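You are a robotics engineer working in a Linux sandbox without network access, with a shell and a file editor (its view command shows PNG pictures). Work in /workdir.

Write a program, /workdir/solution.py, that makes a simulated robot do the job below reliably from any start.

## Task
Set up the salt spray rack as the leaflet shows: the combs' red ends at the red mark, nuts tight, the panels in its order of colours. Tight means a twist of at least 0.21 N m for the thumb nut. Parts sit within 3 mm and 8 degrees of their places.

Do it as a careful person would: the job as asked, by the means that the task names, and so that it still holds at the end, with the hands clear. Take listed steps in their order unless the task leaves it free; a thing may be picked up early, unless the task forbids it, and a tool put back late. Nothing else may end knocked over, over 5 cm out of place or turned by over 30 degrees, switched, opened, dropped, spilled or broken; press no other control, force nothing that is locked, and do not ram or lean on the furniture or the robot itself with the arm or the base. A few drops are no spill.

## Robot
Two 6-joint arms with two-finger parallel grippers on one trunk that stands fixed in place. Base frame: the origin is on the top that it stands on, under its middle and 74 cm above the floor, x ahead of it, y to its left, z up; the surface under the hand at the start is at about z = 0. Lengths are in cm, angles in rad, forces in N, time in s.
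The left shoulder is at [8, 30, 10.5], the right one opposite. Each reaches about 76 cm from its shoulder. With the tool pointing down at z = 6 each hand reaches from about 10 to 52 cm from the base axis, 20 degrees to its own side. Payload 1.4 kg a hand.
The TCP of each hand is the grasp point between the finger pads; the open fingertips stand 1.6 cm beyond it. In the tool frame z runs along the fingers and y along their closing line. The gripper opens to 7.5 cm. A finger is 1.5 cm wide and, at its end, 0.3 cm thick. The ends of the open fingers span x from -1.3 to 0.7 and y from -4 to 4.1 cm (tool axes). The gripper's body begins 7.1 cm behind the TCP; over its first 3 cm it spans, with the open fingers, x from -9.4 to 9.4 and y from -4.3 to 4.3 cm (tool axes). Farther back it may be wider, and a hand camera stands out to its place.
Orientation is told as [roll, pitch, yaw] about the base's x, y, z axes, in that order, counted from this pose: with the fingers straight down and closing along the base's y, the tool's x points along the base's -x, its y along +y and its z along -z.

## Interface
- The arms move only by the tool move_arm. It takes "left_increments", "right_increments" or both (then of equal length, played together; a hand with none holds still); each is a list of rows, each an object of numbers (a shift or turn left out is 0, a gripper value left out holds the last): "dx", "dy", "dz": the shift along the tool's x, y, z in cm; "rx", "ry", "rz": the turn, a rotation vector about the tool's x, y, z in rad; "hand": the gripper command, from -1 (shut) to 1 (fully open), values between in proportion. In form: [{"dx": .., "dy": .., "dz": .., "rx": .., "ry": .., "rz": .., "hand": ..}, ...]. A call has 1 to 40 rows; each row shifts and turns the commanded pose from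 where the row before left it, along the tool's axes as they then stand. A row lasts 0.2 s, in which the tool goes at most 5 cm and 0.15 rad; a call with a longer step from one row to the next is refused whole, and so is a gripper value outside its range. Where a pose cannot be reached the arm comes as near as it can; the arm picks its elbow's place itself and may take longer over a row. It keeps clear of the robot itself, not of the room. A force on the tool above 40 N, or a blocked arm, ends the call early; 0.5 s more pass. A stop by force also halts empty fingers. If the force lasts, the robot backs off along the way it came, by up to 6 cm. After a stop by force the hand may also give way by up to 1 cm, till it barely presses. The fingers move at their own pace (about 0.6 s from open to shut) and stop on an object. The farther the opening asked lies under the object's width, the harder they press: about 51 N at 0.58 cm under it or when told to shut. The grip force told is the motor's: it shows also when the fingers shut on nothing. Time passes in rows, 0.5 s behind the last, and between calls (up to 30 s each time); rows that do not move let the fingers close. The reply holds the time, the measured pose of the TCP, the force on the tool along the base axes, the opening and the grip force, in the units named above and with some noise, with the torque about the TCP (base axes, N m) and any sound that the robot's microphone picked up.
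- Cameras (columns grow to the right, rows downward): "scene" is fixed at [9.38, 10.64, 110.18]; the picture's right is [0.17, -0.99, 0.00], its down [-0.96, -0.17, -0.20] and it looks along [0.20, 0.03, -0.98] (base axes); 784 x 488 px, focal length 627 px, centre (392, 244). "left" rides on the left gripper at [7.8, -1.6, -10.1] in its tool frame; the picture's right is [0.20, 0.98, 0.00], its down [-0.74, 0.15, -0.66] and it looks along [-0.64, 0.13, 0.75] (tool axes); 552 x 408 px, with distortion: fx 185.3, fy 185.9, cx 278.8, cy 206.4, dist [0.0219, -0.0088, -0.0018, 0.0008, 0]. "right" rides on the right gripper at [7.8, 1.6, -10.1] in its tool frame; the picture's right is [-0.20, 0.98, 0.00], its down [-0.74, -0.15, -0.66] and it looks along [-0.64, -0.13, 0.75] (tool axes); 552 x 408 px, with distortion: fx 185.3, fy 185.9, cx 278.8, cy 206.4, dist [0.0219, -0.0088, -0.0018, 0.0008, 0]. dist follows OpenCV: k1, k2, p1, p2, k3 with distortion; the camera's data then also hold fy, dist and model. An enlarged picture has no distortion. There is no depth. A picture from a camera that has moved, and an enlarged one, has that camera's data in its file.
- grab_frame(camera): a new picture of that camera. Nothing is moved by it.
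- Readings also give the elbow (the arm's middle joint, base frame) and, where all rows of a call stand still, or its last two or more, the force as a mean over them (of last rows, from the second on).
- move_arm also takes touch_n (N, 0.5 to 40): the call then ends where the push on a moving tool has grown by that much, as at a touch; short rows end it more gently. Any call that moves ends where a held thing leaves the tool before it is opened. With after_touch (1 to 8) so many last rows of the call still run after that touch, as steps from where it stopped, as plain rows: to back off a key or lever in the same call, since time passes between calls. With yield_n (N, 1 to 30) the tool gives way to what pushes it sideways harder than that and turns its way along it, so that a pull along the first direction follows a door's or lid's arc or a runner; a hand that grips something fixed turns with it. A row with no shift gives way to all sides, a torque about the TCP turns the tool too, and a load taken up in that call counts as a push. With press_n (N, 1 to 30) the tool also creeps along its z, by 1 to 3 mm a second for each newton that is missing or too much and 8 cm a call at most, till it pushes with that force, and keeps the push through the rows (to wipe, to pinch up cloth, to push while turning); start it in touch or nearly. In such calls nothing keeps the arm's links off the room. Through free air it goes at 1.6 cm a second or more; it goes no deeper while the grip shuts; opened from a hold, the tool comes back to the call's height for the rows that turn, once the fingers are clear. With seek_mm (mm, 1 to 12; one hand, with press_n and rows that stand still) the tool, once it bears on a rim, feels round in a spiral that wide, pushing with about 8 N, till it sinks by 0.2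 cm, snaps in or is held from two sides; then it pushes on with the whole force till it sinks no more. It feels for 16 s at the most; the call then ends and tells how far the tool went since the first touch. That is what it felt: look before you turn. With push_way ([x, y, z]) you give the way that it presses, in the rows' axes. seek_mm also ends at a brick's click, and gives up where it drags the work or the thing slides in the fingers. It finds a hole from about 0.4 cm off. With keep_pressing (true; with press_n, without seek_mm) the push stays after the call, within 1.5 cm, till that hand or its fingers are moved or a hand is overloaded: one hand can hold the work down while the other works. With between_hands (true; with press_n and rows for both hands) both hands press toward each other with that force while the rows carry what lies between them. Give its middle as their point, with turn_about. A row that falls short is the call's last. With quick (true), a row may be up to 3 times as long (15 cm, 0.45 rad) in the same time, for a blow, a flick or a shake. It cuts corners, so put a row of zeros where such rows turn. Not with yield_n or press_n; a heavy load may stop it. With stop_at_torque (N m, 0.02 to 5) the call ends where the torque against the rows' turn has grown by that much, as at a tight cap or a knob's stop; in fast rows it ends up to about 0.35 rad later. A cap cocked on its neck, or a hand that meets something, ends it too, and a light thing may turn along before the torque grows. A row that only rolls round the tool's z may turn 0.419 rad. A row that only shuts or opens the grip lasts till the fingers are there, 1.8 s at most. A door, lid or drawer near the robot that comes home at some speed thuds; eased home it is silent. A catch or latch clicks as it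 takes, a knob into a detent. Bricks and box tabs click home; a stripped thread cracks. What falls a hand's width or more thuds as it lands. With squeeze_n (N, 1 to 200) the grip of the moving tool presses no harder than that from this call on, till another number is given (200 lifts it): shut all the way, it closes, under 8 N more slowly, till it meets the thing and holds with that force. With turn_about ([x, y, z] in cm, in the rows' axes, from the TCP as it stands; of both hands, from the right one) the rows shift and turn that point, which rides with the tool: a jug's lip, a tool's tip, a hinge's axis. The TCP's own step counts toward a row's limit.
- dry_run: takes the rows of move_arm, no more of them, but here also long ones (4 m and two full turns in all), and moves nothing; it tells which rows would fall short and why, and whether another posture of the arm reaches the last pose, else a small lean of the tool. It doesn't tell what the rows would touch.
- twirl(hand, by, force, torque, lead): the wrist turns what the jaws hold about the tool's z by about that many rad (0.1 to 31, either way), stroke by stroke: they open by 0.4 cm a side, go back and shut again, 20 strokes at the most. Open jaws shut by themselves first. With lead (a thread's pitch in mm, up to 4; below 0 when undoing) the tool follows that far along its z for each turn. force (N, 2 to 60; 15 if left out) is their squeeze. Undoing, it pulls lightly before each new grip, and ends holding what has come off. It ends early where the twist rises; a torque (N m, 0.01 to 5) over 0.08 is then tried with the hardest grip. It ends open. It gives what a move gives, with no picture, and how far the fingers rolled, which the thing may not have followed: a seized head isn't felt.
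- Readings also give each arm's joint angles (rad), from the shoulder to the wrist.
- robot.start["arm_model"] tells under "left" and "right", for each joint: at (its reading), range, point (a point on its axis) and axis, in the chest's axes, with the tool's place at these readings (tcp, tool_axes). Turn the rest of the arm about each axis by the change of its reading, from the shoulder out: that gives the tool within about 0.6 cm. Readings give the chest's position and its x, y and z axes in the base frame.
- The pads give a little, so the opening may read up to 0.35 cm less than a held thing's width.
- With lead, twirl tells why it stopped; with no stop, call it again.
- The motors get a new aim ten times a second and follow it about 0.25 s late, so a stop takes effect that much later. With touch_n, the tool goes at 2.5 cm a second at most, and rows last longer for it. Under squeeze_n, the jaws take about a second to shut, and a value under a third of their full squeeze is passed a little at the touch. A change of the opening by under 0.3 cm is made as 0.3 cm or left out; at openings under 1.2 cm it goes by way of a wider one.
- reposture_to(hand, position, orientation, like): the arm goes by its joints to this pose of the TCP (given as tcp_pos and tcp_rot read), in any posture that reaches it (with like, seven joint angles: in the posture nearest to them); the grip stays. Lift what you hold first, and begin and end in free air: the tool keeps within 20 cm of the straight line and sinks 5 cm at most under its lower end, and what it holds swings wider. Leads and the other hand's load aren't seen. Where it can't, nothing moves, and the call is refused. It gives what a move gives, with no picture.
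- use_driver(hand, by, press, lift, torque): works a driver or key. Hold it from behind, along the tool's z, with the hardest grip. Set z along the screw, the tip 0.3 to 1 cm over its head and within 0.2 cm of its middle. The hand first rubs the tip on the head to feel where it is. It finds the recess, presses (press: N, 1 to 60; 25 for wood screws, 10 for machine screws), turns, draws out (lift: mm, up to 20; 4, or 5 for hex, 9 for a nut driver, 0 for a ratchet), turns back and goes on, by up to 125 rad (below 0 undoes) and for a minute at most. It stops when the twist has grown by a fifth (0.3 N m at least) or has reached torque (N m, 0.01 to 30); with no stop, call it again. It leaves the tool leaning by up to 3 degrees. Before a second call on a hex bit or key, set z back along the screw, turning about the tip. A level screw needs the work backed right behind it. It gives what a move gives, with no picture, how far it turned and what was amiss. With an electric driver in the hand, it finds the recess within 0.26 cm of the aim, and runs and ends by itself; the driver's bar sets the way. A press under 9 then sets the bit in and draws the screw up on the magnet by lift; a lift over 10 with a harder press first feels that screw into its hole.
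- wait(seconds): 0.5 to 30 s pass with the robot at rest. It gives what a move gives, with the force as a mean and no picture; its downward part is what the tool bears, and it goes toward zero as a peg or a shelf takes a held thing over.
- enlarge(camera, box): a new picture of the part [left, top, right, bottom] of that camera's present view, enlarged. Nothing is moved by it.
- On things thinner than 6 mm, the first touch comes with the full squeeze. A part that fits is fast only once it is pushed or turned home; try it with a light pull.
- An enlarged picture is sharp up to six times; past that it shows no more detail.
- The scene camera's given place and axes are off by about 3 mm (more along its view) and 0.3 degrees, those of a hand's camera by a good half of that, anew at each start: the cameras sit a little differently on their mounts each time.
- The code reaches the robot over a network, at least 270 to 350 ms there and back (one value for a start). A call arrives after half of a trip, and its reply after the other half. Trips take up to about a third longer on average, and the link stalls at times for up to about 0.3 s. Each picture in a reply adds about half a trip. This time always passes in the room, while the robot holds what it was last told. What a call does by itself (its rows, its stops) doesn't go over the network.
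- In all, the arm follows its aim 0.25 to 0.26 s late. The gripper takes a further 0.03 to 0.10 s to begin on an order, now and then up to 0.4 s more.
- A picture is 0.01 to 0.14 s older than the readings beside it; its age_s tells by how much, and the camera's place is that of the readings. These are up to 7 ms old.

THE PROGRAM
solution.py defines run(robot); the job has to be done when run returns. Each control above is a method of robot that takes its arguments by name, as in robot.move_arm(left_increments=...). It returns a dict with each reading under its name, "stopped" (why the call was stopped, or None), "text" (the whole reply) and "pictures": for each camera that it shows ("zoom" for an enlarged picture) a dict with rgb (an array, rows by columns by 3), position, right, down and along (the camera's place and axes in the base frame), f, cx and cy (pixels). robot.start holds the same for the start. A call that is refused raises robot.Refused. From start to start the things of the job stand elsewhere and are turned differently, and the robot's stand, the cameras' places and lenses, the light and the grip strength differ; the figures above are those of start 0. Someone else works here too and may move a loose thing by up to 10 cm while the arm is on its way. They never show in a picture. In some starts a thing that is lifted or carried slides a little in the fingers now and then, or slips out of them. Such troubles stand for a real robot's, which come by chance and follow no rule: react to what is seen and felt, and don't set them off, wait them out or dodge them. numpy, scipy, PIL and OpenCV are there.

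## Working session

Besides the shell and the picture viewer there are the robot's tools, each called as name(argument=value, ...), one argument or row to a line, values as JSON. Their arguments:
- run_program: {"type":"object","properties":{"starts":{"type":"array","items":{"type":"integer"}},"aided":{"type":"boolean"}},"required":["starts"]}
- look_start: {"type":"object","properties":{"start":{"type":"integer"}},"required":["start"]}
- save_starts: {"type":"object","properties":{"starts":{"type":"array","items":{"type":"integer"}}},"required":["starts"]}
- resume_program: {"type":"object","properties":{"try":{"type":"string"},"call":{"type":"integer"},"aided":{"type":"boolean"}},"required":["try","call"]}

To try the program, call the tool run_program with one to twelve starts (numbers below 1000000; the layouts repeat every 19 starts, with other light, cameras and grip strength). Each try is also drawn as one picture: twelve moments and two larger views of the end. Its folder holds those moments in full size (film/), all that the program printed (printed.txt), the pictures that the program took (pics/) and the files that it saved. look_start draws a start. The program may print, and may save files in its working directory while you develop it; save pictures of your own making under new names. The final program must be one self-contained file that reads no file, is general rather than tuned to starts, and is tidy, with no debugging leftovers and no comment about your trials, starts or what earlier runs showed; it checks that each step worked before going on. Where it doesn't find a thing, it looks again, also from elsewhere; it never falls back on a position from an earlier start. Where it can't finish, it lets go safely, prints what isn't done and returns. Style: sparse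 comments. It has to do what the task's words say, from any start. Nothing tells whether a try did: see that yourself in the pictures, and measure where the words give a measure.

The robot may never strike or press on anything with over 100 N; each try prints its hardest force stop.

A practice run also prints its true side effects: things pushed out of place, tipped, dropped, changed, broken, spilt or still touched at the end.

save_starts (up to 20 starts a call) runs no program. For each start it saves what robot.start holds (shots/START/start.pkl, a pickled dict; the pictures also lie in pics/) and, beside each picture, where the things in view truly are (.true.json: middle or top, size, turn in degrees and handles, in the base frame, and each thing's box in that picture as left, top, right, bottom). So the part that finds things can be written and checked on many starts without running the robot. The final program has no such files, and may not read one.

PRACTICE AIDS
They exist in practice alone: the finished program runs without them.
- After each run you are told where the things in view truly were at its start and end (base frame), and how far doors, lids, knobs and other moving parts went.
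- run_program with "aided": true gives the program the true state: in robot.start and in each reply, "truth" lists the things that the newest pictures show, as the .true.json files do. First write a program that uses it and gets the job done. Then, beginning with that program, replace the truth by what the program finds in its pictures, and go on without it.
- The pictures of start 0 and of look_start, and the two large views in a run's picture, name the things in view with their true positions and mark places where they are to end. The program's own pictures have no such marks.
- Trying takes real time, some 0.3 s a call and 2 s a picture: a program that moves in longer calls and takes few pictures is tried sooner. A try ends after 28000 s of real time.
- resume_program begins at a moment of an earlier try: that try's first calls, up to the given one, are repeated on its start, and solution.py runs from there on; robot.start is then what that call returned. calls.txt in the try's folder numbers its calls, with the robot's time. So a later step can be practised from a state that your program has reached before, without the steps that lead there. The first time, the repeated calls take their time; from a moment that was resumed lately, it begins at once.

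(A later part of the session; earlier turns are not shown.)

```bash
cd /workdir; cat src/p3_vision.py
```

```text
# ---------------------------------------------------------------- pictures

TABLE_TINT = np.array([-0.26, -0.01])


class Lens:
    def __init__(self, data):
        self.size = np.array(np.shape(data["rgb"])[1::-1])
        self.focal = np.array([data["f"], data.get("fy", data["f"])])
        self.centre = np.array([data["cx"], data["cy"]])
        self.distortion = data.get("dist")
        left, _, right = np.linalg.svd(np.c_[data["right"], data["down"], data["along"]])
        self.given = shift(*data["position"])
        self.given[:3, :3] = left @ right

    def pixels(self, X):
        p = X[..., :2] / np.maximum(X[..., 2:], 0.5)
        if self.distortion is not None:
            k1, k2, p1, p2, _ = self.distortion
            x, y = p[..., 0], p[..., 1]
            r2 = np.minimum(x * x + y * y, 5)
            g = 1 + k1 * r2 + k2 * r2 * r2
            p = np.stack([x * g + 2 * p1 * x * y + p2 * (r2 + 2 * x * x),
                          y * g + p1 * (r2 + 2 * y * y) + 2 * p2 * x * y], -1)
        return p * self.focal + self.centre

    def shows(self, U, border=3):
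        return ((U > border) & (U < self.size - border)).all(-1)

    def may_show(self, X):
        U = self.pixels(X[X[:, 2] > 1])
        return len(U) > 0 and (U.max(0) > 0).all() and (U.min(0) < self.size).all()


class Picture(Lens):
    def __init__(self, data, eye):
        super().__init__(data)
        self.eye, self.rgb = eye, np.asarray(data["rgb"])
        L = np.log(cv2.GaussianBlur(self.rgb.astype(np.float32), (0, 0), 0.6) + 20)
        self.shades = np.dstack([L.mean(2), 1.3 * (L[..., 0] - L[..., 1]), L[..., 2] - L[..., 1]])
        self.sort_colours()

    def sort_colours(self):
        """Maps of how well each pixel fits each colour, with the table as white balance."""
        L = np.log(cv2.GaussianBlur(self.rgb.astype(np.float32), (0, 0), 0.8) + 10)
        u, v, light = L[..., 0] - L[..., 1], L[..., 2] - L[..., 1], L[..., 1]
        table = (u < -0.14) & (u > -0.45) & (v - u > 0.13) & (np.abs(v) < 0.15) & (light > 4.2)
        if table.mean() > 0.06:
            self.eye.cast = np.array([np.median(u[table]), np.median(v[table])]) - TABLE_TINT
        level = np.median(light[table]) if table.mean() > 0.02 else np.percentile(light, 60) + 0.25
        u, v, light = u - self.eye.cast[0], v - self.eye.cast[1], light - level
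        self.tints = np.dstack([u, v, light])
        table = ramp(u, -0.09, -0.19) * ramp(np.abs(v), 0.25, 0.12) * ramp(light, -1.3, -0.8)
        red = ramp(u, 0.15, 0.4) * ramp(v + 0.4 * u, -0.1, 0.08)
        blue = ramp(v, 0.16, 0.33) * ramp(u, 0.1, -0.1)
        yellow = ramp(v, -0.25, -0.5) * ramp(u, -0.27, -0.12) * ramp(u + 0.3 * v, 0.14, 0.02)
        orange = ramp(v + 0.4 * u, 0, -0.2) * ramp(u + 0.3 * v, 0.1, 0.25)
        green = ramp(u, -0.15, -0.3) * ramp(v, -0.15, -0.28)
        white = ramp(np.hypot(u + 0.03, v + 0.03), 0.24, 0.15) * ramp(light, -0.3, -0.05)
        paint = np.maximum.reduce([red, blue, yellow, green])
        self.maps = np.stack([0 * u, 1 - table, white, ramp(light, -0.55, -0.95), red, blue, yellow, orange, paint])
        self.maps = self.maps.astype(np.float32)

    def sample(self, maps, colour, U):
        I = np.clip(U, 0, self.size - 1).astype(int)
        return maps[colour, I[..., 1], I[..., 0]]

    def tint(self, X, cover):
        """The colour at some points and a 1, both weighted by the pixels that show them."""
        X = X[(X[:, 2] > 2) & self.shows(self.pixels(X))]
        I = self.pixels(X[~cover.hides(X)]).astype(int)
        pixels = len(np.unique(I // 2, axis=0))
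        return np.r_[np.median(self.tints[I[:, 1], I[:, 0]], 0), 1] * pixels if pixels > 4 else np.zeros(4)

    def steps(self, U, N, reach):
        """Strength of a change of colour along each normal, at every half pixel."""
        s = np.arange(-reach - 1, reach + 1.01, 0.5)
        along, total = np.c_[N[:, 1], -N[:, 0]], 0
        for k in (-1.2, 0, 1.2):
            Q = (U[:, None] + s[:, None] * N[:, None] + k * along[:, None] - 0.5).astype(np.float32)
            total = total + cv2.remap(self.shades, Q[..., 0], Q[..., 1], cv2.INTER_LINEAR,
                                      borderMode=cv2.BORDER_REPLICATE) / 3
        return norm(total[:, 3:-1] - total[:, 1:-3], axis=2)


def pierced(X, eye, solids, margin):
    """Which of the points cannot be seen from the eye."""
    hit = np.zeros(len(X), bool)
    for S in solids:
        a, b = X @ S[:, :3].T + S[:, 3] - margin, (eye - X) @ S[:, :3].T
        t = -a / np.where(np.abs(b) < 1e-9, 1e-9, b)
        enter, leave = np.where(b < -1e-9, t, 0).max(1), np.where(b >= -1e-9, t, 1).min(1)
        hit |= np.maximum(enter, 0) < np.minimum(leave, 1)
    return hit


def near_rays(X, centres, radii):
    t = np.clip(X @ centres.T / (X * X).sum(1)[:, None], 0, 1)
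    return norm(t[..., None] * X[:, None] - centres, axis=2) < radii


class Cover:
    """What may hide a point from a camera: shapes and balls, in the camera's frame."""

    def __init__(self, shapes, balls):
        self.shapes, self.balls = shapes, balls
        bounds = [np.vstack(shape.corners) for shape, _, _ in shapes]
        self.centres = np.array([apply(M, (V.max(0) + V.min(0))[None] / 2)[0] for V, (_, M, _) in zip(bounds, shapes)])
        self.radii = np.array([norm(np.ptp(V, axis=0)) / 2 + 1 for V in bounds])

    def hides(self, X):
        hit = near_rays(X, self.balls[:, :3], self.balls[:, 3]).any(1)
        if self.shapes:
            for close, (shape, M, margin) in zip(near_rays(X, self.centres, self.radii).T, self.shapes):
                close = close & ~hit
                if close.any():
                    back = inv(M)
                    hit[close] = pierced(apply(back, X[close]), back[:3, 3], shape.solids, margin)
        return hit


class Contour:
    """Points on the visible edges of a shape with the pose M in a picture's camera frame."""

    def __init__(self, picture, shape, M, cover):
        eye, E = inv(M)[:3, 3], shape.edges
        front1, front2 = (((eye - E[:, :3]) * E[:, k:k + 3]).sum(1) > 0 for k in (6, 9))
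        keep = np.where(E[:, 12] > 0, front1 | front2, front1 != front2)
        E, colour = E[keep], np.where(front1 & front2, PLAIN, E[:, 13])[keep].astype(int)
        a, d = E[:, :3], E[:, 3:6] - E[:, :3]
        sight = a + d / 2 - eye
        count = norm(np.cross(d, sight), axis=1) / np.maximum((sight ** 2).sum(1), 25) * picture.focal[0]
        count /= np.clip(count.sum() / 150, 1.2, 3)
        ends = np.r_[0, np.cumsum(np.minimum(count, 400))]
        u = np.arange(0.5, ends[-1])
        i = np.searchsorted(ends, u) - 1
        X = a[i] + d[i] * ((u - ends[i]) / (ends[i + 1] - ends[i]))[:, None]
        Y = apply(M, X)
        ok = (Y[:, 2] > 2) & picture.shows(picture.pixels(Y), 4)
        ok[ok] = ~pierced(X[ok], eye, shape.solids, -0.03)
        self.whole = ok.sum()
        ok[ok] = ~cover.hides(Y[ok])
        ok[np.flatnonzero(ok)[RNG.permutation(ok.sum())[900:]]] = False
        self.X, self.Y, i = X[ok], Y[ok], i[ok]
        self.U, self.colour, self.edge = picture.pixels(self.Y), colour[i], np.flatnonzero(keep)[i]
        T = unit(picture.pixels(apply(M, self.X + 0.01 * unit(d[i]))) - self.U)
        N = np.c_[-T[:, 1], T[:, 0]]
        inward = picture.pixels(apply(M, self.X + 0.01 * E[i, 14:17])) - self.U
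        self.N = N * np.where((inward * N).sum(1) < 0, -1, 1)[:, None]


def pixel_jacobian(picture, M, X):
    U = picture.pixels(apply(M, X))
    return np.stack([(picture.pixels(apply(M @ twist(1e-4 * e), X)) - U) * 1e4 for e in np.eye(6)], 2)


def align(picture, U, N, colour, J, C):
    """The twist, within the spread C, that best puts outlines around their colours."""
    used = np.flatnonzero(colour > 0)
    if len(used) < 8:
        return np.zeros(6)
    used = RNG.permutation(used)[:250]
    U, N, colour, root = U[used], N[used], colour[used], np.linalg.cholesky(C)
    J = (J[used] @ root).astype(np.float32)
    weight = 1 / np.sqrt(np.bincount(colour)[colour])
    weight /= weight.sum()
    width = np.median(np.sqrt((J ** 2).sum((1, 2)) / 2))
    Z = np.vstack([np.zeros(6), RNG.normal(size=(1200, 6)) * 1.2])
    maps, scale = picture.maps.copy(), 1.0
    while True:
        blur = max(1.2, 0.4 * width * scale)
        for c in np.unique(colour):
            maps[c] = cv2.blur(cv2.blur(picture.maps[c], (int(1.2 * blur) * 2 + 1,) * 2), (int(blur) * 2 + 1,) * 2)
        Q = U + (Z.astype(np.float32) @ J.reshape(-1, 6).T).reshape(len(Z), -1, 2)
        contrast = picture.sample(maps, colour, Q + blur * N) - picture.sample(maps, colour, Q - blur * N)
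        best = Z[np.argsort(0.002 * (Z * Z).sum(1) - contrast @ weight)[:16]]
        if width * scale < 1.0:
            return root @ best[0]
        scale *= 0.65
        Z = np.vstack([best, np.repeat(best, 24, 0) + RNG.normal(size=(384, 6)) * scale * 0.65])


def nearest_steps(strength, expected, window):
    s = (np.arange(strength.shape[1]) - strength.shape[1] // 2) * 0.5
    peak = np.zeros(strength.shape, bool)
    peak[:, 1:-1] = (strength[:, 1:-1] >= strength[:, :-2]) & (strength[:, 1:-1] > strength[:, 2:])
    score = peak * strength / (strength + 0.05) * np.exp(-0.5 * ((s - expected[:, None]) / window) ** 2)
    j, rows = np.clip(score.argmax(1), 1, len(s) - 2), np.arange(len(strength))
    a, b, c = strength[rows, j - 1], strength[rows, j], strength[rows, j + 1]
    offset = s[j] + 0.25 * np.clip((a - c) / np.minimum(a - 2 * b + c, -1e-6), -1, 1)
    return offset, np.where(score[rows, j] > 0.02, (b / (b + 0.04)) ** 2, 0)


class Fit:
    """A shape's pose in a picture, sought within the spread C around M; quality is the share of edges met."""

    def __init__(self, picture, shape, M, C, cover):
        self.M, self.quality, self.contrast, self.points = M, 0.0, 0.0, 0
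        total, prior = np.zeros(7), block_diag(inv(C), 0)
        blur = np.diag([0] * 6 + [1 / 0.3 ** 2])  # blur moves all edges in or out alike
        for window in (0, 2.5, 1.5, 1.0):
            c = Contour(picture, shape, self.M, cover)
            if len(c.X) < 15:
                return
            J = pixel_jacobian(picture, self.M, c.X)
            if shape.round:
                J[..., 5] = 0
            if window == 0:
                d = align(picture, c.U, c.N, c.colour, J, C)
            else:
                J = np.c_[(J * c.N[..., None]).sum(1), np.ones(len(J))]
                strength = picture.steps(c.U, c.N, 7)
                noise = 0.35 ** 2 + (0.015 * picture.focal[0] / np.median(c.Y[:, 2])) ** 2
                d = np.r_[self.best_start(strength, J[:, :6], C, total[:6]), 0] if window == 2.5 else np.zeros(7)
                for _ in range(4):
                    offset, weight = nearest_steps(strength, J @ d, window)
                    weight = weight / (1 + ((offset - J @ d) / (0.5 * window)) ** 2)
                    W = J.T * weight * min(1, 40 / max(weight.sum(), 1)) / noise
                    d = np.linalg.solve(W @ J + prior + blur, W @ offset - prior @ total)
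            total[:6] += d[:6]
            self.M = self.M @ twist(d[:6])
        self.contour, self.points = c, len(c.X)
        miss = offset - J @ d
        self.met = (np.abs(miss) < 1) & (weight > 0.1)
        self.quality = self.met.mean()
        coloured = c.colour > 0
        if coloured.sum() > 5:
            inside, outside = (picture.sample(picture.maps, c.colour, c.U + k * c.N) for k in (2, -2))
            self.contrast = (inside - outside)[coloured].mean()
        noise = inv(W @ J + 0.01 * prior + blur)
        self.noise = noise[:6, :6]
        self.shifted = untwist(inv(M) @ self.M) + (noise @ (W @ miss - 0.01 * prior @ total - blur @ d))[:6]

    @staticmethod
    def best_start(strength, J, C, total):
        """Tries many small twists, so that the fit does not settle on a neighbouring line."""
        root = np.linalg.cholesky(inv(inv(C) + J.T @ J / (len(J) * 1.5)))
        used = RNG.permutation(len(J))[:300]
        gain = np.sqrt(strength[used] / (strength[used] + 0.1))
        D, rows = np.vstack([np.zeros(6), RNG.normal(size=(900, 6)) @ root.T]), np.arange(len(used))
        for scale in (0.6, 0.35, 0.2, 0.1):
            smooth = gaussian_filter1d(gain, 3 * scale, axis=1)
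            j = np.clip(np.rint(D @ J[used].T * 2).astype(int) + gain.shape[1] // 2, 0, gain.shape[1] - 1)
            cost = 0.003 * (((D + total) @ inv(C)) * (D + total)).sum(1) - smooth[rows, j].mean(1)
            best = D[np.argsort(cost)[:12]]
            D = np.vstack([best, np.repeat(best, 25, 0) + RNG.normal(size=(300, 6)) @ root.T * scale])
        return best[0]


def candidates(picture, camera, shape, rest, cover, allowed):
    """Likely poses of a shape that rests on the table, best first."""
    anchor = apply(rest, shape.anchor[None])[0]
    rows, cols = np.nonzero(picture.maps[shape.colour, ::2, ::2] > 0.5)
    rays = np.c_[(np.c_[cols, rows] * 2 + 0.5 - picture.centre) / picture.focal, np.ones(len(rows))]
    fall = rays @ camera[2, :3]
    rays = (rays * ((anchor[2] - camera[2, 3]) / np.minimum(fall, -1e-6))[:, None])[fall < -0.1]
    seeds = apply(camera, rays)
    keep = allowed(seeds)
    cell = 0.5 if shape.colour in (RED, ORANGE, YELLOW, BLUE) else 1.0
    _, first = np.unique(np.rint(seeds[keep, :2] / cell), axis=0, return_index=True)
    seeds, rays = seeds[keep][first], rays[keep][first]
    seeds = RNG.permutation(seeds[~cover.hides(rays)])[:700] if len(seeds) else seeds
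    if not len(seeds):
        return []
    upright = shape.round and abs(rest[2, 2]) > 0.99
    yaws = np.zeros(1) if upright else np.arange(0, 2 * np.pi, shape.pitch)
    turned = rz(yaws) @ shift(-anchor[0], -anchor[1]) @ rest
    spots = apply(turned, shape.spots[:, :3]) @ camera[:3, :3]
    origins = apply(inv(camera), seeds * [1, 1, 0])
    colour, weight = shape.spots[:, 3].astype(int), shape.spots[:, 4]
    score = np.zeros((len(seeds), len(yaws)))
    for i, origin in enumerate(origins):
        U = picture.pixels(spots + origin)
        score[i] = np.where(picture.shows(U, 0), picture.sample(picture.maps, colour, U), 0.3) @ weight
    found = []
    while len(found) < 5 and score.max() > 0.4:
        i, j = np.unravel_index(score.argmax(), score.shape)
        found.append((score[i, j], shift(*seeds[i, :2]) @ turned[j]))
        score[np.ix_(norm(seeds - seeds[i], axis=1) < 2.5, np.cos(yaws - yaws[j]) > 0.9)] = 0
    return found
```

```bash
cd /workdir; cat src/p4_world.py
```

```text
# ---------------------------------------------------------------- what is known

class Thing:
    """Something with an uncertain pose, kept relative to the table, an arm or another thing."""

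    def __init__(self, shape, slot, parent=None, local=None):
        self.shape, self.slot, self.parent, self.local = shape, slot, parent, local
        self.colour, self.misses, self.sightings, self.last = None, 0, 0, None
        self.cast, self.tints = np.zeros(2), np.zeros((6, 4))

    def __str__(self):
        return f"{self.colour} panel" if self.colour else self.shape.name

    @property
    def pose(self):
        if isinstance(self.parent, Arm):
            return self.parent.true_tool() @ self.local
        return self.parent.pose @ self.local if self.parent else self.local

    @property
    def known(self):
        return self.local is not None and (not isinstance(self.parent, Thing) or self.parent.known)


class World:
    """A Kalman filter over the arms' reading errors, the cameras' places and the things' poses."""
    PLAY = np.array([0.22, 0.2, 0.2, 0.25, 0.25, 0.25]) * DEG
    IN_SLOT = spread([0.03, 0.1, 0.02], [0.2, 2, 0.5])

    def __init__(self, robot):
        self.robot = robot
        self.arms = [Arm(robot, "left"), Arm(robot, "right")]
        slots = (np.arange(6) + 6 * i for i in itertools.count())
        for arm in self.arms:
            arm.slot = np.concatenate([next(slots) for _ in range(4)])
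        shapes = (LEAFLET, BASE, BLOCK, FUNNEL, CYLINDER, COMB, NUT, BAR, STAND, PANEL)
        self.things = [Thing(s, next(slots)) for s in shapes for _ in range(s.count)]
        self.leaflet, self.base, self.block = self.things[:3]
        self.cameras = {name: Thing(None, next(slots)) for name in ("scene", "left", "right")}
        self.P = np.zeros((next(slots)[0],) * 2)
        self.table = [-30.0, 42.0]
        self.surveyed = False
        self.cells = grid(np.arange(0, 60, 4.0), np.arange(-88, 90, 4.0), [1.0])
        self.interest = np.ones(len(self.cells))
        for panel, x in zip(self.all(PANEL), BLOCK_SLOTS):
            self.put(panel, self.block, shift(x, 0, 0.6), self.IN_SLOT)
        for name, arm in (("scene", None), ("left", self.arms[0]), ("right", self.arms[1])):
            camera = self.cameras[name]
            camera.name, camera.lens = name, Lens(robot.start["pictures"][name])
            if arm:
                camera.mount = inv(arm.tool(arm.q)) @ camera.lens.given
                self.put(camera, arm, camera.mount, spread(0.18, 0.2))
                offsets, sags = np.array([0.7, 0.7, 0.9, 3, 3, 3]) * DEG, np.array([0, 0.6, 0.6, 0.6, 0.6, 0]) * DEG
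                self.P[arm.slot, arm.slot] = np.r_[offsets, sags, self.PLAY, [1.5] * 3, [0.35 * DEG] * 3] ** 2
                self.update(self.locate(arm)[1][:3], np.zeros(3), 0.5 ** 2 * np.eye(3))
                arm.camera = camera
            else:
                self.put(camera, None, camera.lens.given, spread([0.3, 0.3, 0.7], 0.3))

    def all(self, shape):
        return [t for t in self.things if t.shape is shape]

    def known(self):
        return [t for t in self.things if t.known]

    def children(self, parent):
        return [t for t in self.things if t.parent is parent and t.local is not None]

    def other(self, arm):
        return self.arms[arm is self.arms[0]]

    def put(self, thing, parent, local, C):
        thing.parent, thing.local, thing.misses = parent, local, 0
        self.P[thing.slot] = self.P[:, thing.slot] = 0
        self.loosen(thing, C)

    def loosen(self, thing, C):
        self.P[np.ix_(thing.slot, thing.slot)] += C

    def locate(self, node):
        """A pose, and how it depends on the filter's state."""
        H = np.zeros((6, len(self.P)))
        if node is None:
            return np.eye(4), H
        if isinstance(node, Arm):
            T, J = node.true_tool(), node.jacobian(node.true_angles(node.q))
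            H[:, node.slot] = np.hstack([J, J * node.loads(node.q), J, adjoint(inv(T) @ shift(*node.root))])
            return T, H
        T, H = self.locate(node.parent)
        H = adjoint(inv(node.local)) @ H
        H[:, node.slot] += np.eye(6)
        return T @ node.local, H

    def relative(self, thing, to):
        (A, Ha), (B, Hb) = self.locate(to), self.locate(thing)
        M = inv(A) @ B
        return M, Hb - adjoint(inv(M)) @ Ha

    def attach(self, thing, parent):
        self.age()
        thing.local, H = self.relative(thing, parent)
        thing.parent = parent
        self.P[thing.slot] = H @ self.P
        self.P[:, thing.slot] = self.P @ H.T

    def age(self):
        """Play in the joints is forgotten as they move."""
        for arm in self.arms:
            keep, slot = np.exp(-arm.travel / 0.8), arm.slot[12:18]
            arm.errors[12:18] *= keep
            self.P[slot] *= keep[:, None]
            self.P[:, slot] *= keep
            self.P[slot, slot] += (1 - keep ** 2) * self.PLAY ** 2 + np.minimum(0.4 * arm.travel, 0.1 * DEG) ** 2
            arm.travel[:] = 0

    def surprise(self, H, z, R):
        return z @ np.linalg.solve(H @ self.P @ H.T + R, z)

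    def update(self, H, z, R):
        K = np.linalg.solve(H @ self.P @ H.T + R, H @ self.P).T
        self.P = self.P - K @ H @ self.P
        self.P = (self.P + self.P.T) / 2
        change = K @ z
        for arm in self.arms:
            arm.errors = arm.errors + change[arm.slot]
        for thing in self.things + list(self.cameras.values()):
            if thing.local is not None:
                thing.local = thing.local @ twist(change[thing.slot])

    def snapshot(self):
        nodes = self.things + list(self.cameras.values())
        return self.P.copy(), [a.errors.copy() for a in self.arms], [(t, t.parent, t.local) for t in nodes]

    def restore(self, snapshot):
        self.P = snapshot[0].copy()
        for arm, errors in zip(self.arms, snapshot[1]):
            arm.errors = errors.copy()
        for thing, parent, local in snapshot[2]:
            thing.parent, thing.local = parent, local

    @staticmethod
    def on_table(shape, pose, shifts, yaw):
        """The spread of something that can only slide and turn on the table."""
        A = adjoint(inv(pose) @ shift(*pose[:3, 3]))
        C = A @ spread([shifts, shifts, shape.lift], [0.1, 0.1, yaw]) @ A.T
        if shape.round:
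            C[5], C[:, 5], C[5, 5] = 0, 0, 1e-6
        return C

    def slack(self, thing):
        """How far a thing may be from where it was left without being sought anew."""
        if thing.parent is None:
            return self.on_table(thing.shape, thing.pose, 0.25, 40 / norm(np.ptp(np.vstack(thing.shape.corners), axis=0)) ** 1.2)
        if isinstance(thing.parent, Arm):
            A = adjoint(inv(thing.local) @ shift(z=0.8))
            return A @ spread([0.2, 0.05, 0.2], [1, 3, 1]) @ A.T
        return spread(0.06, 0.6)

    def balls(self, arm, q):
        B = arm_balls(arm.side, arm.width)
        F = arm.true_frames(q)[B[:, 4].astype(int)]
        return np.c_[apply(F, B[:, None, :3])[:, 0], B[:, 3:]]

    def cover(self, camera, but=(), pose=None):
        back = inv(camera.pose if pose is None else pose)
        shapes = [(t.shape, back @ t.pose, 0.08) for t in self.known() if t not in but]
        balls = [np.c_[np.linspace((0, 0, 3), (-24, 0, 60), 16), np.full(16, 4.5)]]
        for arm in self.arms:
            balls.append(np.c_[np.linspace(arm.root - 7 * UP, arm.root + 2 * UP, 3), np.full(3, 5.0)])
            B = self.balls(arm, arm.q)
            if camera.parent is arm:
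                tool = inv(camera.local)
                shapes += [(FINGER, tool @ k @ shift(y=arm.width / 2), 0.3) for k in (np.eye(4), MIRROR)]
                shapes.append((PALM, tool, 0.3))
                B = B[B[:, 4] < 2] if pose is None else B[:0]
            balls.append(B[:, :4] + [0, 0, 0, 0.3])
        balls = np.vstack(balls)
        return Cover(shapes, np.c_[apply(back, balls[:, :3]), balls[:, 3]])

    # ------------------------------------------------------------ looking

    def shoot(self, camera, around=None):
        """A picture, enlarged around some points if they are given."""
        if around is None:
            data = self.robot.grab_frame(camera=camera.name)["pictures"][camera.name]
        else:
            wide = camera.lens
            U = np.clip(wide.pixels(apply(inv(camera.pose), around)), 0, wide.size)
            size = wide.size * np.clip((np.ptp(U, axis=0) / wide.size).max(), 0.22, 1)
            corner = np.clip((U.min(0) + U.max(0) - size) / 2, 0, wide.size - size)
            frame = np.r_[corner, corner + size].astype(int).tolist()
            data = self.robot.enlarge(camera=camera.name, box=frame)["pictures"]["zoom"]
        picture = Picture(data, camera)
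        if camera.parent:
            camera.parent.note(camera.parent.q, picture.given @ inv(camera.mount))
        self.age()
        return picture

    def observe(self, picture, thing, leeway=1.0):
        """Refines a thing's pose. True if it is there, False if it is not, None if the picture cannot tell."""
        M, H = self.relative(thing, picture.eye)
        if not picture.may_show(apply(M, thing.shape.spots[:, :3])):
            return None
        C, slack = 2 * H @ self.P @ H.T + spread(0.03, 0.1), leeway ** 2 * self.slack(thing)
        cover = self.cover(picture.eye, [thing])
        fit = Fit(picture, thing.shape, M, C, cover)
        if fit.points >= 25 and fit.quality < 0.8:
            wider = Fit(picture, thing.shape, M, C + slack, cover)
            if wider.points >= 0.7 * fit.points and wider.quality > max(fit.quality + 0.12, 0.62):
                fit = wider
                self.loosen(thing, slack)
        if fit.points < 25:
            return None
        if fit.quality < 0.5:
            return False if fit.points > 0.4 * fit.contour.whole and fit.contrast < 0.35 else None
        A = adjoint(shift(*fit.contour.X.mean(0)))
        R = fit.noise + A @ spread(0.012 + 0.001 * np.median(fit.contour.Y[:, 2]), 0.1) @ A.T
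        if self.surprise(H, fit.shifted, R) > 22:
            if fit.quality < 0.62:
                return None
            self.loosen(thing, 0.1 * slack)
            R = R * max(1, self.surprise(H, fit.shifted, R) / 16)
        self.update(H, fit.shifted, R)
        thing.misses, thing.sightings = 0, thing.sightings + 1
        for patch, total in zip(thing.shape.patches, thing.tints):
            total += picture.tint(apply(fit.M, patch), cover)
        return True

    def bearings(self, picture):
        """Roughly fixes a hand camera's pose by everything known in its picture."""
        camera, H = self.locate(picture.eye)
        C = H @ self.P @ H.T
        if np.trace(C[3:, 3:]) < (1.0 * DEG) ** 2:
            return
        parts = [(t, Contour(picture, t.shape, inv(camera) @ t.pose, self.cover(picture.eye, [t]))) for t in self.known()]
        parts = [(c.Y, c.U, c.N, c.colour) for _, c in parts if len(c.X)]
        if parts:
            Y, U, N, colour = map(np.concatenate, zip(*parts))
            J = pixel_jacobian(picture, np.eye(4), Y)
            d = align(picture, U, N, colour, J, 1.5 * C + spread(0.2, 0.2))
            J = (J * N[..., None]).sum(1)[colour > 0]
            self.update(H, -d, inv(J.T @ J / max(len(J), 50) + 0.01 * inv(C)) + spread(0.3, 0.3))

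    def review(self, picture, things=None):
        """Observes known things; those that are not where they were are sought nearby, or forgotten."""
        before = self.snapshot()
        self.bearings(picture)
        seen = {t: self.observe(picture, t) for t in (self.things if things is None else things) if t.known}
        missed = [t for t, there in seen.items() if there is False and t.parent is None]
        if len(missed) > max(2, list(seen.values()).count(True)):
            self.restore(before)
            return {}
        for thing in missed:
            pose, misses = thing.local, thing.misses + 1
            thing.last, thing.local = pose, None
            if not self.search(picture, thing, within=14):
                thing.local, thing.misses = pose, misses
                if misses > 1:
                    self.forget(thing)
        return seen

    def forget(self, thing):
        thing.last, thing.parent, thing.local = thing.pose, None, None
        self.interest += 0.05 + 8 * np.exp(-(norm(self.cells[:, :2] - thing.last[:2, 3], axis=1) / 10) ** 2)

    def over_table(self, X):
        return (X[:, 0] > -9) & (X[:, 0] < 64) & (X[:, 1] > self.table[0] - 2) & (X[:, 1] < self.table[1] + 2)

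    def measure_table(self, picture):
        X = grid(np.arange(0, 50, 2.0), np.arange(-110, 110, 2.0), [0])
        Y = apply(inv(picture.eye.pose), X)
        U = picture.pixels(Y)
        bare = (Y[:, 2] > 0.6 * norm(Y, axis=1)) & picture.shows(U) & (picture.sample(picture.maps, SOLID, U) < 0.3)
        ys = X[:110, 1][bare.reshape(-1, 110).sum(0) > 5]
        self.table = [min([self.table[0], *ys]), max([self.table[1], *ys])]

    def overlaps(self, shape, pose):
        X = apply(pose, shape.spots[shape.spots[:, 4] > 0, :3])
        for t in self.known():
            Y = apply(inv(t.pose), X)
            if any(np.mean((Y @ S[:, :3].T + S[:, 3]).max(1) < 0.15) > 0.2 for S in t.shape.solids):
                return True
        return False

    def search(self, picture, thing, within=None):
        """Seeks a thing whose place is not known, anywhere or within a distance of its last place."""
        def allowed(X):
            return self.over_table(X) & (within is None or norm(X[:, :2] - thing.last[:2, 3], axis=1) < within + extent)

        panels = self.children(thing) if thing is self.block else []
        slots = [BLOCK_SLOTS[self.all(PANEL).index(p)] for p in panels]
        shape = make_block(slots) if panels else thing.shape
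        body, extent = shape.spots[shape.spots[:, 4] > 0, :3], norm(shape.spots[:, :2], axis=1).max()
        camera, H = self.locate(picture.eye)
        cover, fits = self.cover(picture.eye), []
        for usual, rest in zip([True] + [False] * 3, shape.rests):
            found = [c for c in candidates(picture, camera, shape, rest, cover, allowed) if allowed(apply(c[1], body)).all()]
            for score, pose in found[:4 if usual else 3]:
                A = adjoint(inv(pose) @ camera) @ H
                C = self.on_table(shape, pose, 0.7, 1.5 * shape.pitch / DEG) + A @ self.P @ A.T + spread(0.03, 0.1)
                fit = Fit(picture, shape, inv(camera) @ pose, C, cover)
                quality, contrast = (0.42, 0.15) if panels else (0.62 if usual and within is None else 0.72, 0.3)
                if (fit.points > 30 and fit.quality > quality and fit.contrast > contrast
                        and fit.points > 0.45 * fit.contour.whole and not self.overlaps(shape, camera @ fit.M)):
                    fits.append((fit.quality + 0.3 * fit.contrast + 0.2 * score + 0.1 * usual, pose, fit))
        for _, pose, fit in sorted(fits, key=lambda f: -f[0])[:2]:
            before = self.snapshot()
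            self.put(thing, None, pose, self.on_table(shape, pose, 3.0, 20))
            self.update(self.relative(thing, picture.eye)[1], fit.shifted, 2 * fit.noise + spread(0.1, 0.3))
            if len(panels) == len(BLOCK_SLOTS) and thing.last is not None and thing.last[:2, 0] @ pose[:2, 0] < 0:
                self.put(thing, None, thing.local @ rz(np.pi), self.on_table(shape, thing.local @ rz(np.pi), 0.3, 1))
            for panel, x in zip(panels, slots):
                self.put(panel, thing, shift(x, 0, 0.6), self.IN_SLOT)
                panel.tints[:] = 0
            seen = [self.observe(picture, panel) for panel in panels]
            if seen.count(True) >= min(len(panels), 4) and False not in seen:
                thing.sightings = 1
                return True
            self.restore(before)
        return False

    def search_all(self, picture):
        failed = set()
        for thing in self.things:
            if thing.local is None and thing.shape not in failed and not self.search(picture, thing):
                failed.add(thing.shape)
        Y = apply(inv(picture.eye.pose), self.cells)
        clear = (Y[:, 2] > 2) & picture.shows(picture.pixels(Y), 20)
        clear[clear] = ~self.cover(picture.eye).hides(Y[clear])
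        self.interest[clear] *= 1 - 0.8 * ramp(picture.focal[0] / norm(Y[clear], axis=1), 2, 8)
```

```bash
cd /workdir; cat src/p5_plan.py src/p6_grips.py
```

```text
# ---------------------------------------------------------------- keeping clear

LEVERS = np.array([32.0, 35, 30, 22, 15, 9])
FIXTURES = Shape("fixtures")
FIXTURES.solid(lathe([(5.6, 0), (5.6, 9)], n=12))
FIXTURES.solid(np.vstack([circle(4.2, 9, n=8), circle(5.5, 60, (-22, 0), 8)]))
FIXTURES.solid(box(61, 100, -150, 150, 0, 14))
FIXTURES.solid(box(75, 100, -150, 150, 0, 100))
for _y in (-30, 30):
    FIXTURES.solid(box(2.3, 9.7, _y - 10.2, _y + 10.2, 0, 0.8))
UNSEEN = Shape("unseen")
UNSEEN.solid(box(-10, 80, -150, 150, 0, 12))
UNSEEN.solid(box(52, 80, -150, 150, 0, 30))


def between(X, r, Y, R):
    """The least distance between two sets of balls."""
    X, Y = X.astype(np.float32), Y.astype(np.float32)
    squares = (X * X).sum(-1)[..., None] - 2 * X @ np.swapaxes(Y, -1, -2) + (Y * Y).sum(-1)[..., None, :]
    return (np.sqrt(np.maximum(squares, 0)) - (R + r[:, None]).astype(np.float32)).min((-1, -2))


class Room:
    """Clearance of an arm and its load; the load may touch what is in touch (None being the table)."""

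    def __init__(self, world, arm, without=None, touch=(), partner=None):
        self.arm, self.wall = arm, world.table[1] + 8
        self.balls = arm_balls(arm.side, 0.0)
        own = len(self.balls)
        if arm.held and arm.held is not without:
            B = arm.held.shape.balls
            self.balls = np.vstack([self.balls, np.c_[apply(arm.held.local, B[:, :3]), B[:, 3], np.full(len(B), 6)]])
        index = np.arange(len(self.balls))
        self.carried, self.solids = index >= own, []
        self.finger = np.select([index < len(FINGER.balls), index < 2 * len(FINGER.balls)], [1, -1], 0)
        self.add(FIXTURES, np.eye(4))
        if not world.surveyed:
            self.add(UNSEEN, np.eye(4), self.balls[:, 4] < 2)
        for thing in world.known():
            if thing is not without and thing is not arm.held:
                self.add(thing.shape, thing.pose, self.carried & (thing in touch))
        self.on_table = None in touch
        other = world.other(arm)
        column = np.c_[np.linspace(other.root - 7 * UP, other.root + 2 * UP, 3), np.full(3, 5.5)]
        self.other = np.vstack([world.balls(other, other.q if partner is None else partner)[:, :4], column])

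    def add(self, shape, pose, exempt=np.False_):
        for S, V in zip(shape.solids, shape.corners):
            V = apply(pose, V)
            self.solids.append((S @ inv(pose), V.min(0), V.max(0), exempt))

    def points(self, Q, opening=None):
        F = self.arm.true_frames(np.atleast_2d(Q))
        X = np.empty((len(F), len(self.balls), 3))
        for link in np.unique(self.balls[:, 4]):
            on = self.balls[:, 4] == link
            X[:, on] = apply(F[:, int(link)], self.balls[on, :3])
        half = np.reshape(self.arm.width if opening is None else opening, (-1, 1)) / 2
        return X + self.finger[:, None] * (half * F[:, 6, :3, 1])[:, None], F

    def gaps(self, X, r, cap, exempting=True):
        """The distance of each set of balls from the things in the room."""
        gap = np.minimum(self.wall - X[..., 1] - r, cap)
        low, high = X.min(0) - r[:, None] - cap, X.max(0) + r[:, None] + cap
        for planes, lo, hi, exempt in self.solids:
            near = np.flatnonzero(((high > lo) & (low < hi)).all(1) & ~(exempt if exempting else np.False_))
            if len(near):
                Y = X[:, near]
                outside = np.maximum(lo - Y, Y - hi).max(2)
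                i, j = np.nonzero(outside - r[near] < cap)
                d = np.maximum((Y[i, j] @ planes[:, :3].T + planes[:, 3]).max(1), outside[i, j]) - r[near[j]]
                gap[i, near[j]] = np.minimum(gap[i, near[j]], d)
        return gap.min(1)

    def clearance(self, Q, cap=4.0, opening=None):
        X, F = self.points(Q, opening)
        r, hand = self.balls[:, 3], self.balls[:, 4] > 3
        height = X[..., 2] - r + 99 * (self.carried & self.on_table)
        height += np.abs(self.finger) * np.interp(height, (0.05, 0.2, 1.2), (0, 0.7, 0))
        gap = np.minimum(height.min(1), self.gaps(X, r, cap))
        for a, b, radius in ((self.arm.root * [1, 1, 0], self.arm.root, 5.5), (F[:, 1, None, :3, 3], F[:, 2, None, :3, 3], 4.0)):
            t = np.clip(((X[:, hand] - a) * (b - a)).sum(-1) / ((b - a) ** 2).sum(-1), 0, 1)
            gap = np.minimum(gap, (norm(X[:, hand] - a - t[..., None] * (b - a), axis=-1) - radius - r[hand]).min(1))
        C, R = self.other[:, :3], self.other[:, 3]
        reach = r[:, None, None] + R[:, None] + cap
        close = ((X.max(0)[:, None] + reach > C) & (X.min(0)[:, None] - reach < C)).all(2)
        mine, theirs = close.any(1), close.any(0)
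        if mine.any():
            gap = np.minimum(gap, between(X[:, mine], r[mine], C[theirs], R[theirs]))
        return gap

    def route(self, start, goal):
        """Joint waypoints that keep clear, the more so the farther they are from both ends."""
        ends = np.array([start, goal])
        tight, tips = self.clearance(ends), self.arm.true_tool(ends)

        def spare(Q):
            away = norm(self.arm.true_tool(Q)[:, None, :3, 3] - tips[:, :3, 3], axis=2)
            return self.clearance(Q, 2.5) - np.minimum((np.minimum(tight, 0.8 * tight) - 0.05 + 0.2 * away).min(1), 2.2)

        for count in (60, 200, 600):
            t = np.clip(RNG.uniform(-0.4, 1.4, (count, 1)), 0, 1)
            lift = RNG.uniform(0, 1, (count, 1)) ** 2 * [0, -0.55, -0.35, 0, 0, 0]
            noise = RNG.normal(size=(count, 6)) * RNG.choice([0.03, 0.1, 0.3], (count, 1))
            drawn = start + t * (goal - start) + lift + noise
            end = RNG.integers(2, size=count)
            raised, room = self.arm.reach(shift(*(RNG.normal(size=(3, count)) * 2 + RNG.uniform(2, 14, count) * UP[:, None]))
                                          @ tips[end] @ ry(RNG.normal(size=count) * 0.3))
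            nodes = np.clip(np.vstack([drawn, raised[room > 0]]), LOW, HIGH)
            nodes = np.vstack([ends, nodes[spare(nodes) > 0]])
            X = self.points(nodes)[0]
            lowness = ramp((X[..., 2] - self.balls[:, 3]).min(1), 13, 4)
            length = norm((nodes[:, None] - nodes) * LEVERS, axis=2)
            cost = length * (1 + lowness + lowness[:, None]) + 4
            checked = np.zeros(cost.shape, bool)
            for _ in range(count * 2):
                total, before = dijkstra(cost, indices=0, return_predecessors=True)
                if total[1] > 1e5:
                    break
                chain = [1]
                while chain[0] != 0:
                    chain.insert(0, before[chain[0]])
                for i, j in zip(chain, chain[1:]):
                    if not checked[i, j]:
                        checked[i, j] = checked[j, i] = True
                        if spare(np.linspace(nodes[i], nodes[j], int(length[i, j] / 1.2) + 3)[1:-1]).min() < 0:
                            cost[i, j] = cost[j, i] = 1e6
                            break
                else:
                    return nodes[chain]
        raise Trouble(f"no clear way for the {self.arm.name} arm")

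    def paced(self, corners):
        """Rows along a route, shorter where there is little room."""
        rows = []
        for a, b in zip(corners, corners[1:]):
            length = norm((b - a) * LEVERS)
            s = np.linspace(0, length, int(length / 0.7) + 3)
            Q = np.linspace(a, b, len(s))
            pace = np.minimum(0.5 + self.clearance(Q), 1.5 + 0.6 * np.minimum(s, length - s))
            time = np.r_[0, np.cumsum(np.diff(s) / np.maximum(pace[1:], 0.6))]
            marks = np.linspace(0, time[-1], int(time[-1]) + 2)[1:]
            rows += list(a + np.interp(marks, time, s / max(length, 1e-9))[:, None] * (b - a))
        return rows



# ---------------------------------------------------------------- grips

class Handling:
    """How a part is held and set in: its grips (tool poses in its frame), and how deep and exact its seat is."""

    def __init__(self, shape, squeeze, depth, tolerance, relays):
        self.shape, self.squeeze, self.depth = shape, squeeze, depth
        self.tolerance = np.array(tolerance) * np.repeat([1, DEG], 3)
        self.relays = np.array([shape.rests[i] for i in relays])
        self.twins = rz(np.arange(0, 360, 15) * DEG) if shape.round else np.array(shape.twins)
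        self.grips, self.widths, self.costs, self.final = np.zeros((0, 4, 4)), [], [], []

    def add(self, frame, width, pitches, beyond, cost=0.0, per_pitch=0.3, final=180):
        """Grips that close along the frame's y, with its origin so far beyond the TCP."""
        hand = arm_balls(0, width + 1.0)
        hand = hand[hand[:, 4] == 6]
        for pitch, flip in itertools.product(pitches, (0,) if self.shape.round else (0, np.pi)):
            G = frame @ ry(pitch * DEG) @ rz(flip) @ DOWN @ shift(z=-beyond)
            X = apply(G, hand[:, :3])
            if min(((X @ S[:, :3].T + S[:, 3]).max(1) - hand[:, 3]).min() for S in self.shape.solids) > 0.2:
                self.grips = np.vstack([self.grips, G[None]])
                self.widths = np.r_[self.widths, width]
                self.costs = np.r_[self.costs, cost + per_pitch * abs(pitch) / 30]
                self.final = np.r_[self.final, 0 if abs(pitch) <= final else np.inf]


def make_handling():
    comb = Handling(COMB, 200, 0.45, (0.07, 0.05, 0.12, 1.5, 0.4, 0.15), [0])
    for x in (-9, -6, -3, -1.5, 0, 1.5, 3, 6, 9):
        comb.add(shift(x, 0, 2.05), 1.2, range(-40, 41, 10), 0.7, 0.04 * x * x, 0.5, final=180 if abs(x) < 7 else -1)
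    for x, k in itertools.product((-7, -3, 3, 7), (-1, 1)):
        comb.add(shift(x, 0, 1.6) @ rx(k * np.pi / 2), 3.2, range(-30, 31, 15), 1.35, 2 + 0.04 * x * x, final=-1)
    bar = Handling(BAR, 200, 2.7, (0.07, 0.07, 0.15, 1.2, 1.2, 1.5), [0])
    for y, (beyond, cost) in itertools.product((-2.2, -1.5, -0.75, 0, 0.75, 1.5, 2.2), ((1.37, 0), (1.6, 0.6))):
        bar.add(shift(y=y) @ rz(np.pi / 2), 2.0, (-40, -30, -20, -10, 0, 10, 20, 30, 40), beyond, cost + 0.3 * abs(y), 0.5)
    for y in (-2, 0, 2):
        bar.add(shift(y=y) @ ry(np.pi / 2) @ rz(np.pi / 2), 1.0, range(-45, 46, 15), 1.2, 2, final=-1)
    nut = Handling(NUT, 200, 0.0, (0.05, 0.05, 0.12, 1.0, 1.0, 4), [0, 1, 2])
    nut.add(shift(z=1.1), 2.8, range(-180, 180, 15), 1.1, 0, 0.5, final=0)
    nut.add(shift(z=0.8) @ rx(np.pi / 2), 1.6, (0,), 1.0, 2, final=-1)
    cylinder = Handling(CYLINDER, 25, 0.5, (0.06, 0.06, 0.12, 1.0, 1.0, 4), [0])
    for z, cost in ((8.4, 0), (7, 0.2), (5.5, 0.5), (3, 1)):
        cylinder.add(shift(z=z), 2.9, range(-130, 131, 10), 0.3, cost, 0.2)
    funnel = Handling(FUNNEL, 15, 4.4, (0.08, 0.08, 0.12, 1.0, 1.0, 4), [2])
    funnel.add(shift(z=7.4), 5.8, range(-180, 180, 10), 0.5, 0, 0.2)
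    funnel.add(shift(z=1.8), 0.8, [k * p for k in (-1, 1) for p in range(80, 181, 20)], 0.9, 1, 0, final=-1)
    panel = Handling(PANEL, 200, 2.55, (0.06, 0.1, 0.15, 0.8, 1.0, 0.7), [])
    for y, z, cost in ((0, 8.7, 0), (1.1, 8.7, 0.1), (2.2, 8.7, 0.3), (2.2, 7, 0.6), (2.2, 5, 1), (2.2, 2.5, 2), (0, 1.3, 2)):
        for k in (-1, 1) if y else (1,):
            pitches = [p for p in range(-180, 180, 12) if np.sin(p * DEG) * -k * y / 3.5 + np.cos(p * DEG) * (z - 5) / 5 > 0.3]
            panel.add(shift(0, k * y, z) @ rz(np.pi / 2), 0.2, pitches, 0.7, cost, 0.2)
    return {h.shape: h for h in (comb, bar, nut, cylinder, funnel, panel)}


HANDLING = make_handling()
BACK, LET_GO = 3.5, 0.8
Place = namedtuple("Place", "parent pose depth")
Way = namedtuple("Way", "cost arm family twin opening")


def frame_of(place):
    return place.parent.pose @ place.pose if place.parent else place.pose


def lift_of(thing):
    """The shift that takes a thing clear of where it lies."""
    if isinstance(thing.parent, Thing):
        return (HANDLING[thing.shape].depth + 1.5) * thing.pose[:3, 2] * np.sign(thing.pose[2, 2])
    return 3 * UP


def strain(arm, T, lift):
    """Joint angles at, behind and above tool poses, and a cost for nearness to limits and for a low camera."""
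    q, room = arm.reach(np.stack([T, T @ shift(z=-BACK), shift(*lift) @ T]))
    room, height = room.min(0), T[..., 2, :3] @ arm.camera.local[:3, 3]
    return q, np.where(room > 0.03, 1.2 * ramp(room, 0.3, 0.03) + 1.5 * ramp(height, 8, 0), np.inf)


class Planner:
    """Finds the next move that brings a part toward its place: directly, by way of the table or from hand to hand."""

    def __init__(self, world, thing, place, chance):
        self.world, self.thing, self.place, self.chance = world, thing, place, chance
        self.handling = HANDLING[thing.shape]
        self.grips = self.handling.grips.copy()
        self.holder = thing.parent if isinstance(thing.parent, Arm) else None
        if self.holder:
            self.grips[self.holder.family] = inv(thing.local)
        self.rooms = {arm: Room(world, arm, without=thing, partner=REST) for arm in world.arms}

    def ways(self, arm, poses, costs, lift, gaps, limit):
        """For each grip the cheapest way to use it on the part at one of these poses; costs only rank them."""
        families = np.flatnonzero(np.isfinite(costs))
        q, cost = strain(arm, poses[:, None] @ self.grips[families], lift)
        rank = (cost + costs[families] - 0.4 * RNG.gumbel(size=cost.shape)).ravel()
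        j, i = np.unravel_index(np.argsort(rank)[:min(limit, np.isfinite(rank).sum())], cost.shape)
        found = {}
        for gap, extra in gaps if len(i) else ():
            opening = np.minimum(self.handling.widths[families[i]] + gap, OPEN)
            clear = np.min([self.rooms[arm].clearance(Q[j, i], 1.5, opening) for Q in q], 0)
            total = cost[j, i] + extra + 2 * ramp(clear, 1.0, 0.1) + self.chance * RNG.uniform(size=len(i))
            for k in np.flatnonzero(clear > 0.08):
                way = Way(total[k], arm, families[i[k]], j[k], opening[k])
                found[way.family] = min(way, found.get(way.family, way), key=lambda w: w.cost)
        return found

    def taking(self, arm, pose, costs, lift, limit):
        return self.ways(arm, pose @ self.handling.twins, costs, lift, ((2.0, 0), (1.1, 0.8)), limit)

    def leaving(self, arm, pose, costs, lift, limit):
        return self.ways(arm, pose @ self.handling.twins, costs, lift, ((LET_GO, 0),), limit)

    def costs(self, ways):
        costs = self.handling.costs + np.inf
        costs[list(ways)] = [w.cost + self.handling.costs[w.family] for w in ways.values()]
        return costs

    def starts(self, arm, costs, limit):
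        if self.holder:
            return {arm.family: Way(0.0, arm, arm.family, 0, 0)} if arm is self.holder else {}
        return self.taking(arm, self.thing.pose, costs, lift_of(self.thing), limit)

    def plan(self):
        """The cost, the first grip and, for a part in hand, what is to be done with it."""
        arms, target, h = self.world.arms, frame_of(self.place), self.handling
        lift = (self.place.depth + 1.5) * target[:3, 2]
        best = (np.inf, None, None)
        for limit in (200, 500, 1500):
            costs = {arm: h.costs + h.final for arm in arms}
            ends = {arm: self.leaving(arm, target, costs[arm], lift, limit) for arm in arms}
            if self.holder:
                only = np.where(np.arange(len(h.costs)) == self.holder.family, h.final, np.inf)
                ends[self.holder].update(self.leaving(self.holder, target, only, lift, limit))
            for arm in arms:
                for family, start in self.starts(arm, self.costs(ends[arm]), limit // 2).items():
                    if family in ends[arm]:
                        end = ends[arm][family]
                        best = min(best, (start.cost + end.cost + h.costs[family], start, (self.place, h.twins[end.twin])), key=first)
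            if best[0] > 6:
                starts = {arm: self.starts(arm, h.costs, limit) for arm in arms}
                best = min([best, *self.relays(starts, ends)], key=first)
                for giver, taker in (arms, arms[::-1]) if best[0] > 12 and self.thing.shape is not NUT else ():
                    best = min([best, *self.handovers(starts[giver], ends[taker], 30 * limit)], key=first)
            if best[1]:
                return best
        raise Trouble(f"no way to bring the {self.thing} to its place")

    def draw(self, ways, size):
        costs = self.costs(ways)
        odds = np.exp(-0.7 * (costs - costs.min()))
        families = RNG.choice(len(costs), size, p=odds / odds.sum())
        return families, costs[families], RNG.integers(len(self.handling.twins), size=size)

    def free_spots(self, count):
        h, balls = self.handling, self.thing.shape.balls
        y = np.clip(RNG.normal(size=count) * RNG.choice([10, 35], count), self.world.table[0] + 12, self.world.table[1] - 12)
        spots = shift(RNG.uniform(8, 50, count), y) @ rz(RNG.uniform(0, 2 * np.pi, count))
        rests = h.relays[RNG.integers(len(h.relays), size=count)]
        X = apply(spots @ rests, balls[:, :3])
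        gap = self.rooms[self.world.arms[0]].gaps(X, balls[:, 3], 3.0, exempting=False)
        free = (gap > 1.5) & (X[..., 0].min(1) > 0) & (np.abs(X[..., 1]).max(1) < 60)
        for arm in self.world.arms:
            free &= norm(X[..., :2] - arm.root[:2], axis=2).min(1) > 9
        return spots[free], rests[free], ramp(gap[free], 3, 1.5)

    def relays(self, starts, ends):
        if not len(self.handling.relays):
            return
        spots, rests, guess = self.free_spots(700)
        X, crowding = spots @ rests, guess.copy()
        for side in (starts, ends):
            least = np.full(len(X), np.inf)
            for arm, ways in side.items():
                if ways and len(X):
                    families, costs, twins = self.draw(ways, (len(X), 20))
                    T = X[:, None] @ self.handling.twins[twins] @ self.grips[families]
                    least = np.minimum(least, (strain(arm, T, 3 * UP)[1] + costs).min(1))
            guess = guess + least
        for k in np.argsort(guess)[:min(8, np.isfinite(guess).sum())]:
            down, up = ([(way.cost + self.costs(ways)[family], ways[family], way) for arm, ways in side.items() if ways
                         for family, way in act(arm, X[k], self.costs(ways), 3 * UP, 30).items()]
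                        for side, act in ((starts, self.leaving), (ends, self.taking)))
            if down and up:
                cost, start, way = min(down, key=first)
                yield (3 + crowding[k] + cost + min(up, key=first)[0], start,
                       (Place(None, spots[k], 0.0), rests[k] @ self.handling.twins[way.twin]))

    def handovers(self, starts, ends, count):
        if not starts or not ends:
            return
        giver, taker, h = next(iter(starts.values())).arm, next(iter(ends.values())).arm, self.handling
        (a, cost_a, _), (b, cost_b, twins) = self.draw(starts, count), self.draw(ends, count)
        Q = RNG.uniform([0.4, -0.6, -0.8, -1.6, -1.0, -1.7], [1.4, 0.7, 1.0, -0.25, 1.0, 1.7], (count, 6))
        A = giver.true_tool(Q * [-giver.side, 1, 1, 1, 1, 1])
        B = A @ inv(self.grips[a]) @ h.twins[twins] @ self.grips[b]
        (qa, strain_a), (qb, strain_b) = strain(giver, A, 0 * UP), strain(taker, B, 0 * UP)
        cost = cost_a + cost_b + 0.5 * (strain_a + strain_b) + ramp(A[:, 2, 3], 20, 40) + np.where(A[:, 2, 3] < 14, np.inf, 0)
        k = RNG.permutation(np.flatnonzero(np.isfinite(cost)))[:count // 12]
        if not len(k):
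            return
        opening = np.minimum(h.widths[b[k]] + 2.0, OPEN)
        give, take, clear = self.rooms[giver], self.rooms[taker], np.full(len(k), 2.0)
        for i, j in ((0, 0), (0, 1), (1, 0)):
            n = np.flatnonzero(clear > 0.5)
            X, Y = give.points(qa[i, k[n]], h.widths[a[k[n]]] + 1.2)[0], take.points(qb[j, k[n]], opening[n])[0]
            clear[n] = np.minimum.reduce([clear[n], between(X, give.balls[:, 3], Y, take.balls[:, 3]),
                                          X[..., 2].min(1) - 6, Y[..., 2].min(1) - 6]) if len(n) else 0
        total = 5 + cost[k] + 3 * ramp(clear, 2, 0.5)
        for n in [n for n in np.argsort(total) if clear[n] > 0.5][:8]:
            i, carried = k[n], apply(A[k[n]] @ inv(self.grips[a[k[n]]]), h.shape.balls[:, :3])
            alone = [Room(self.world, arm, self.thing, partner=REST * [0, 3, 1, 1, 1, 1]).clearance(q[:2, i], 2.0).min()
                     for arm, q in ((giver, qa), (taker, qb))]
            if min(*alone, give.gaps(carried[None], h.shape.balls[:, 3], 2.0, exempting=False)[0]) > 1.5:
                yield total[n], starts[a[i]], (A[i], Way(0.0, taker, b[i], twins[i], opening[n]))


def first(items):
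    return items[0]
```

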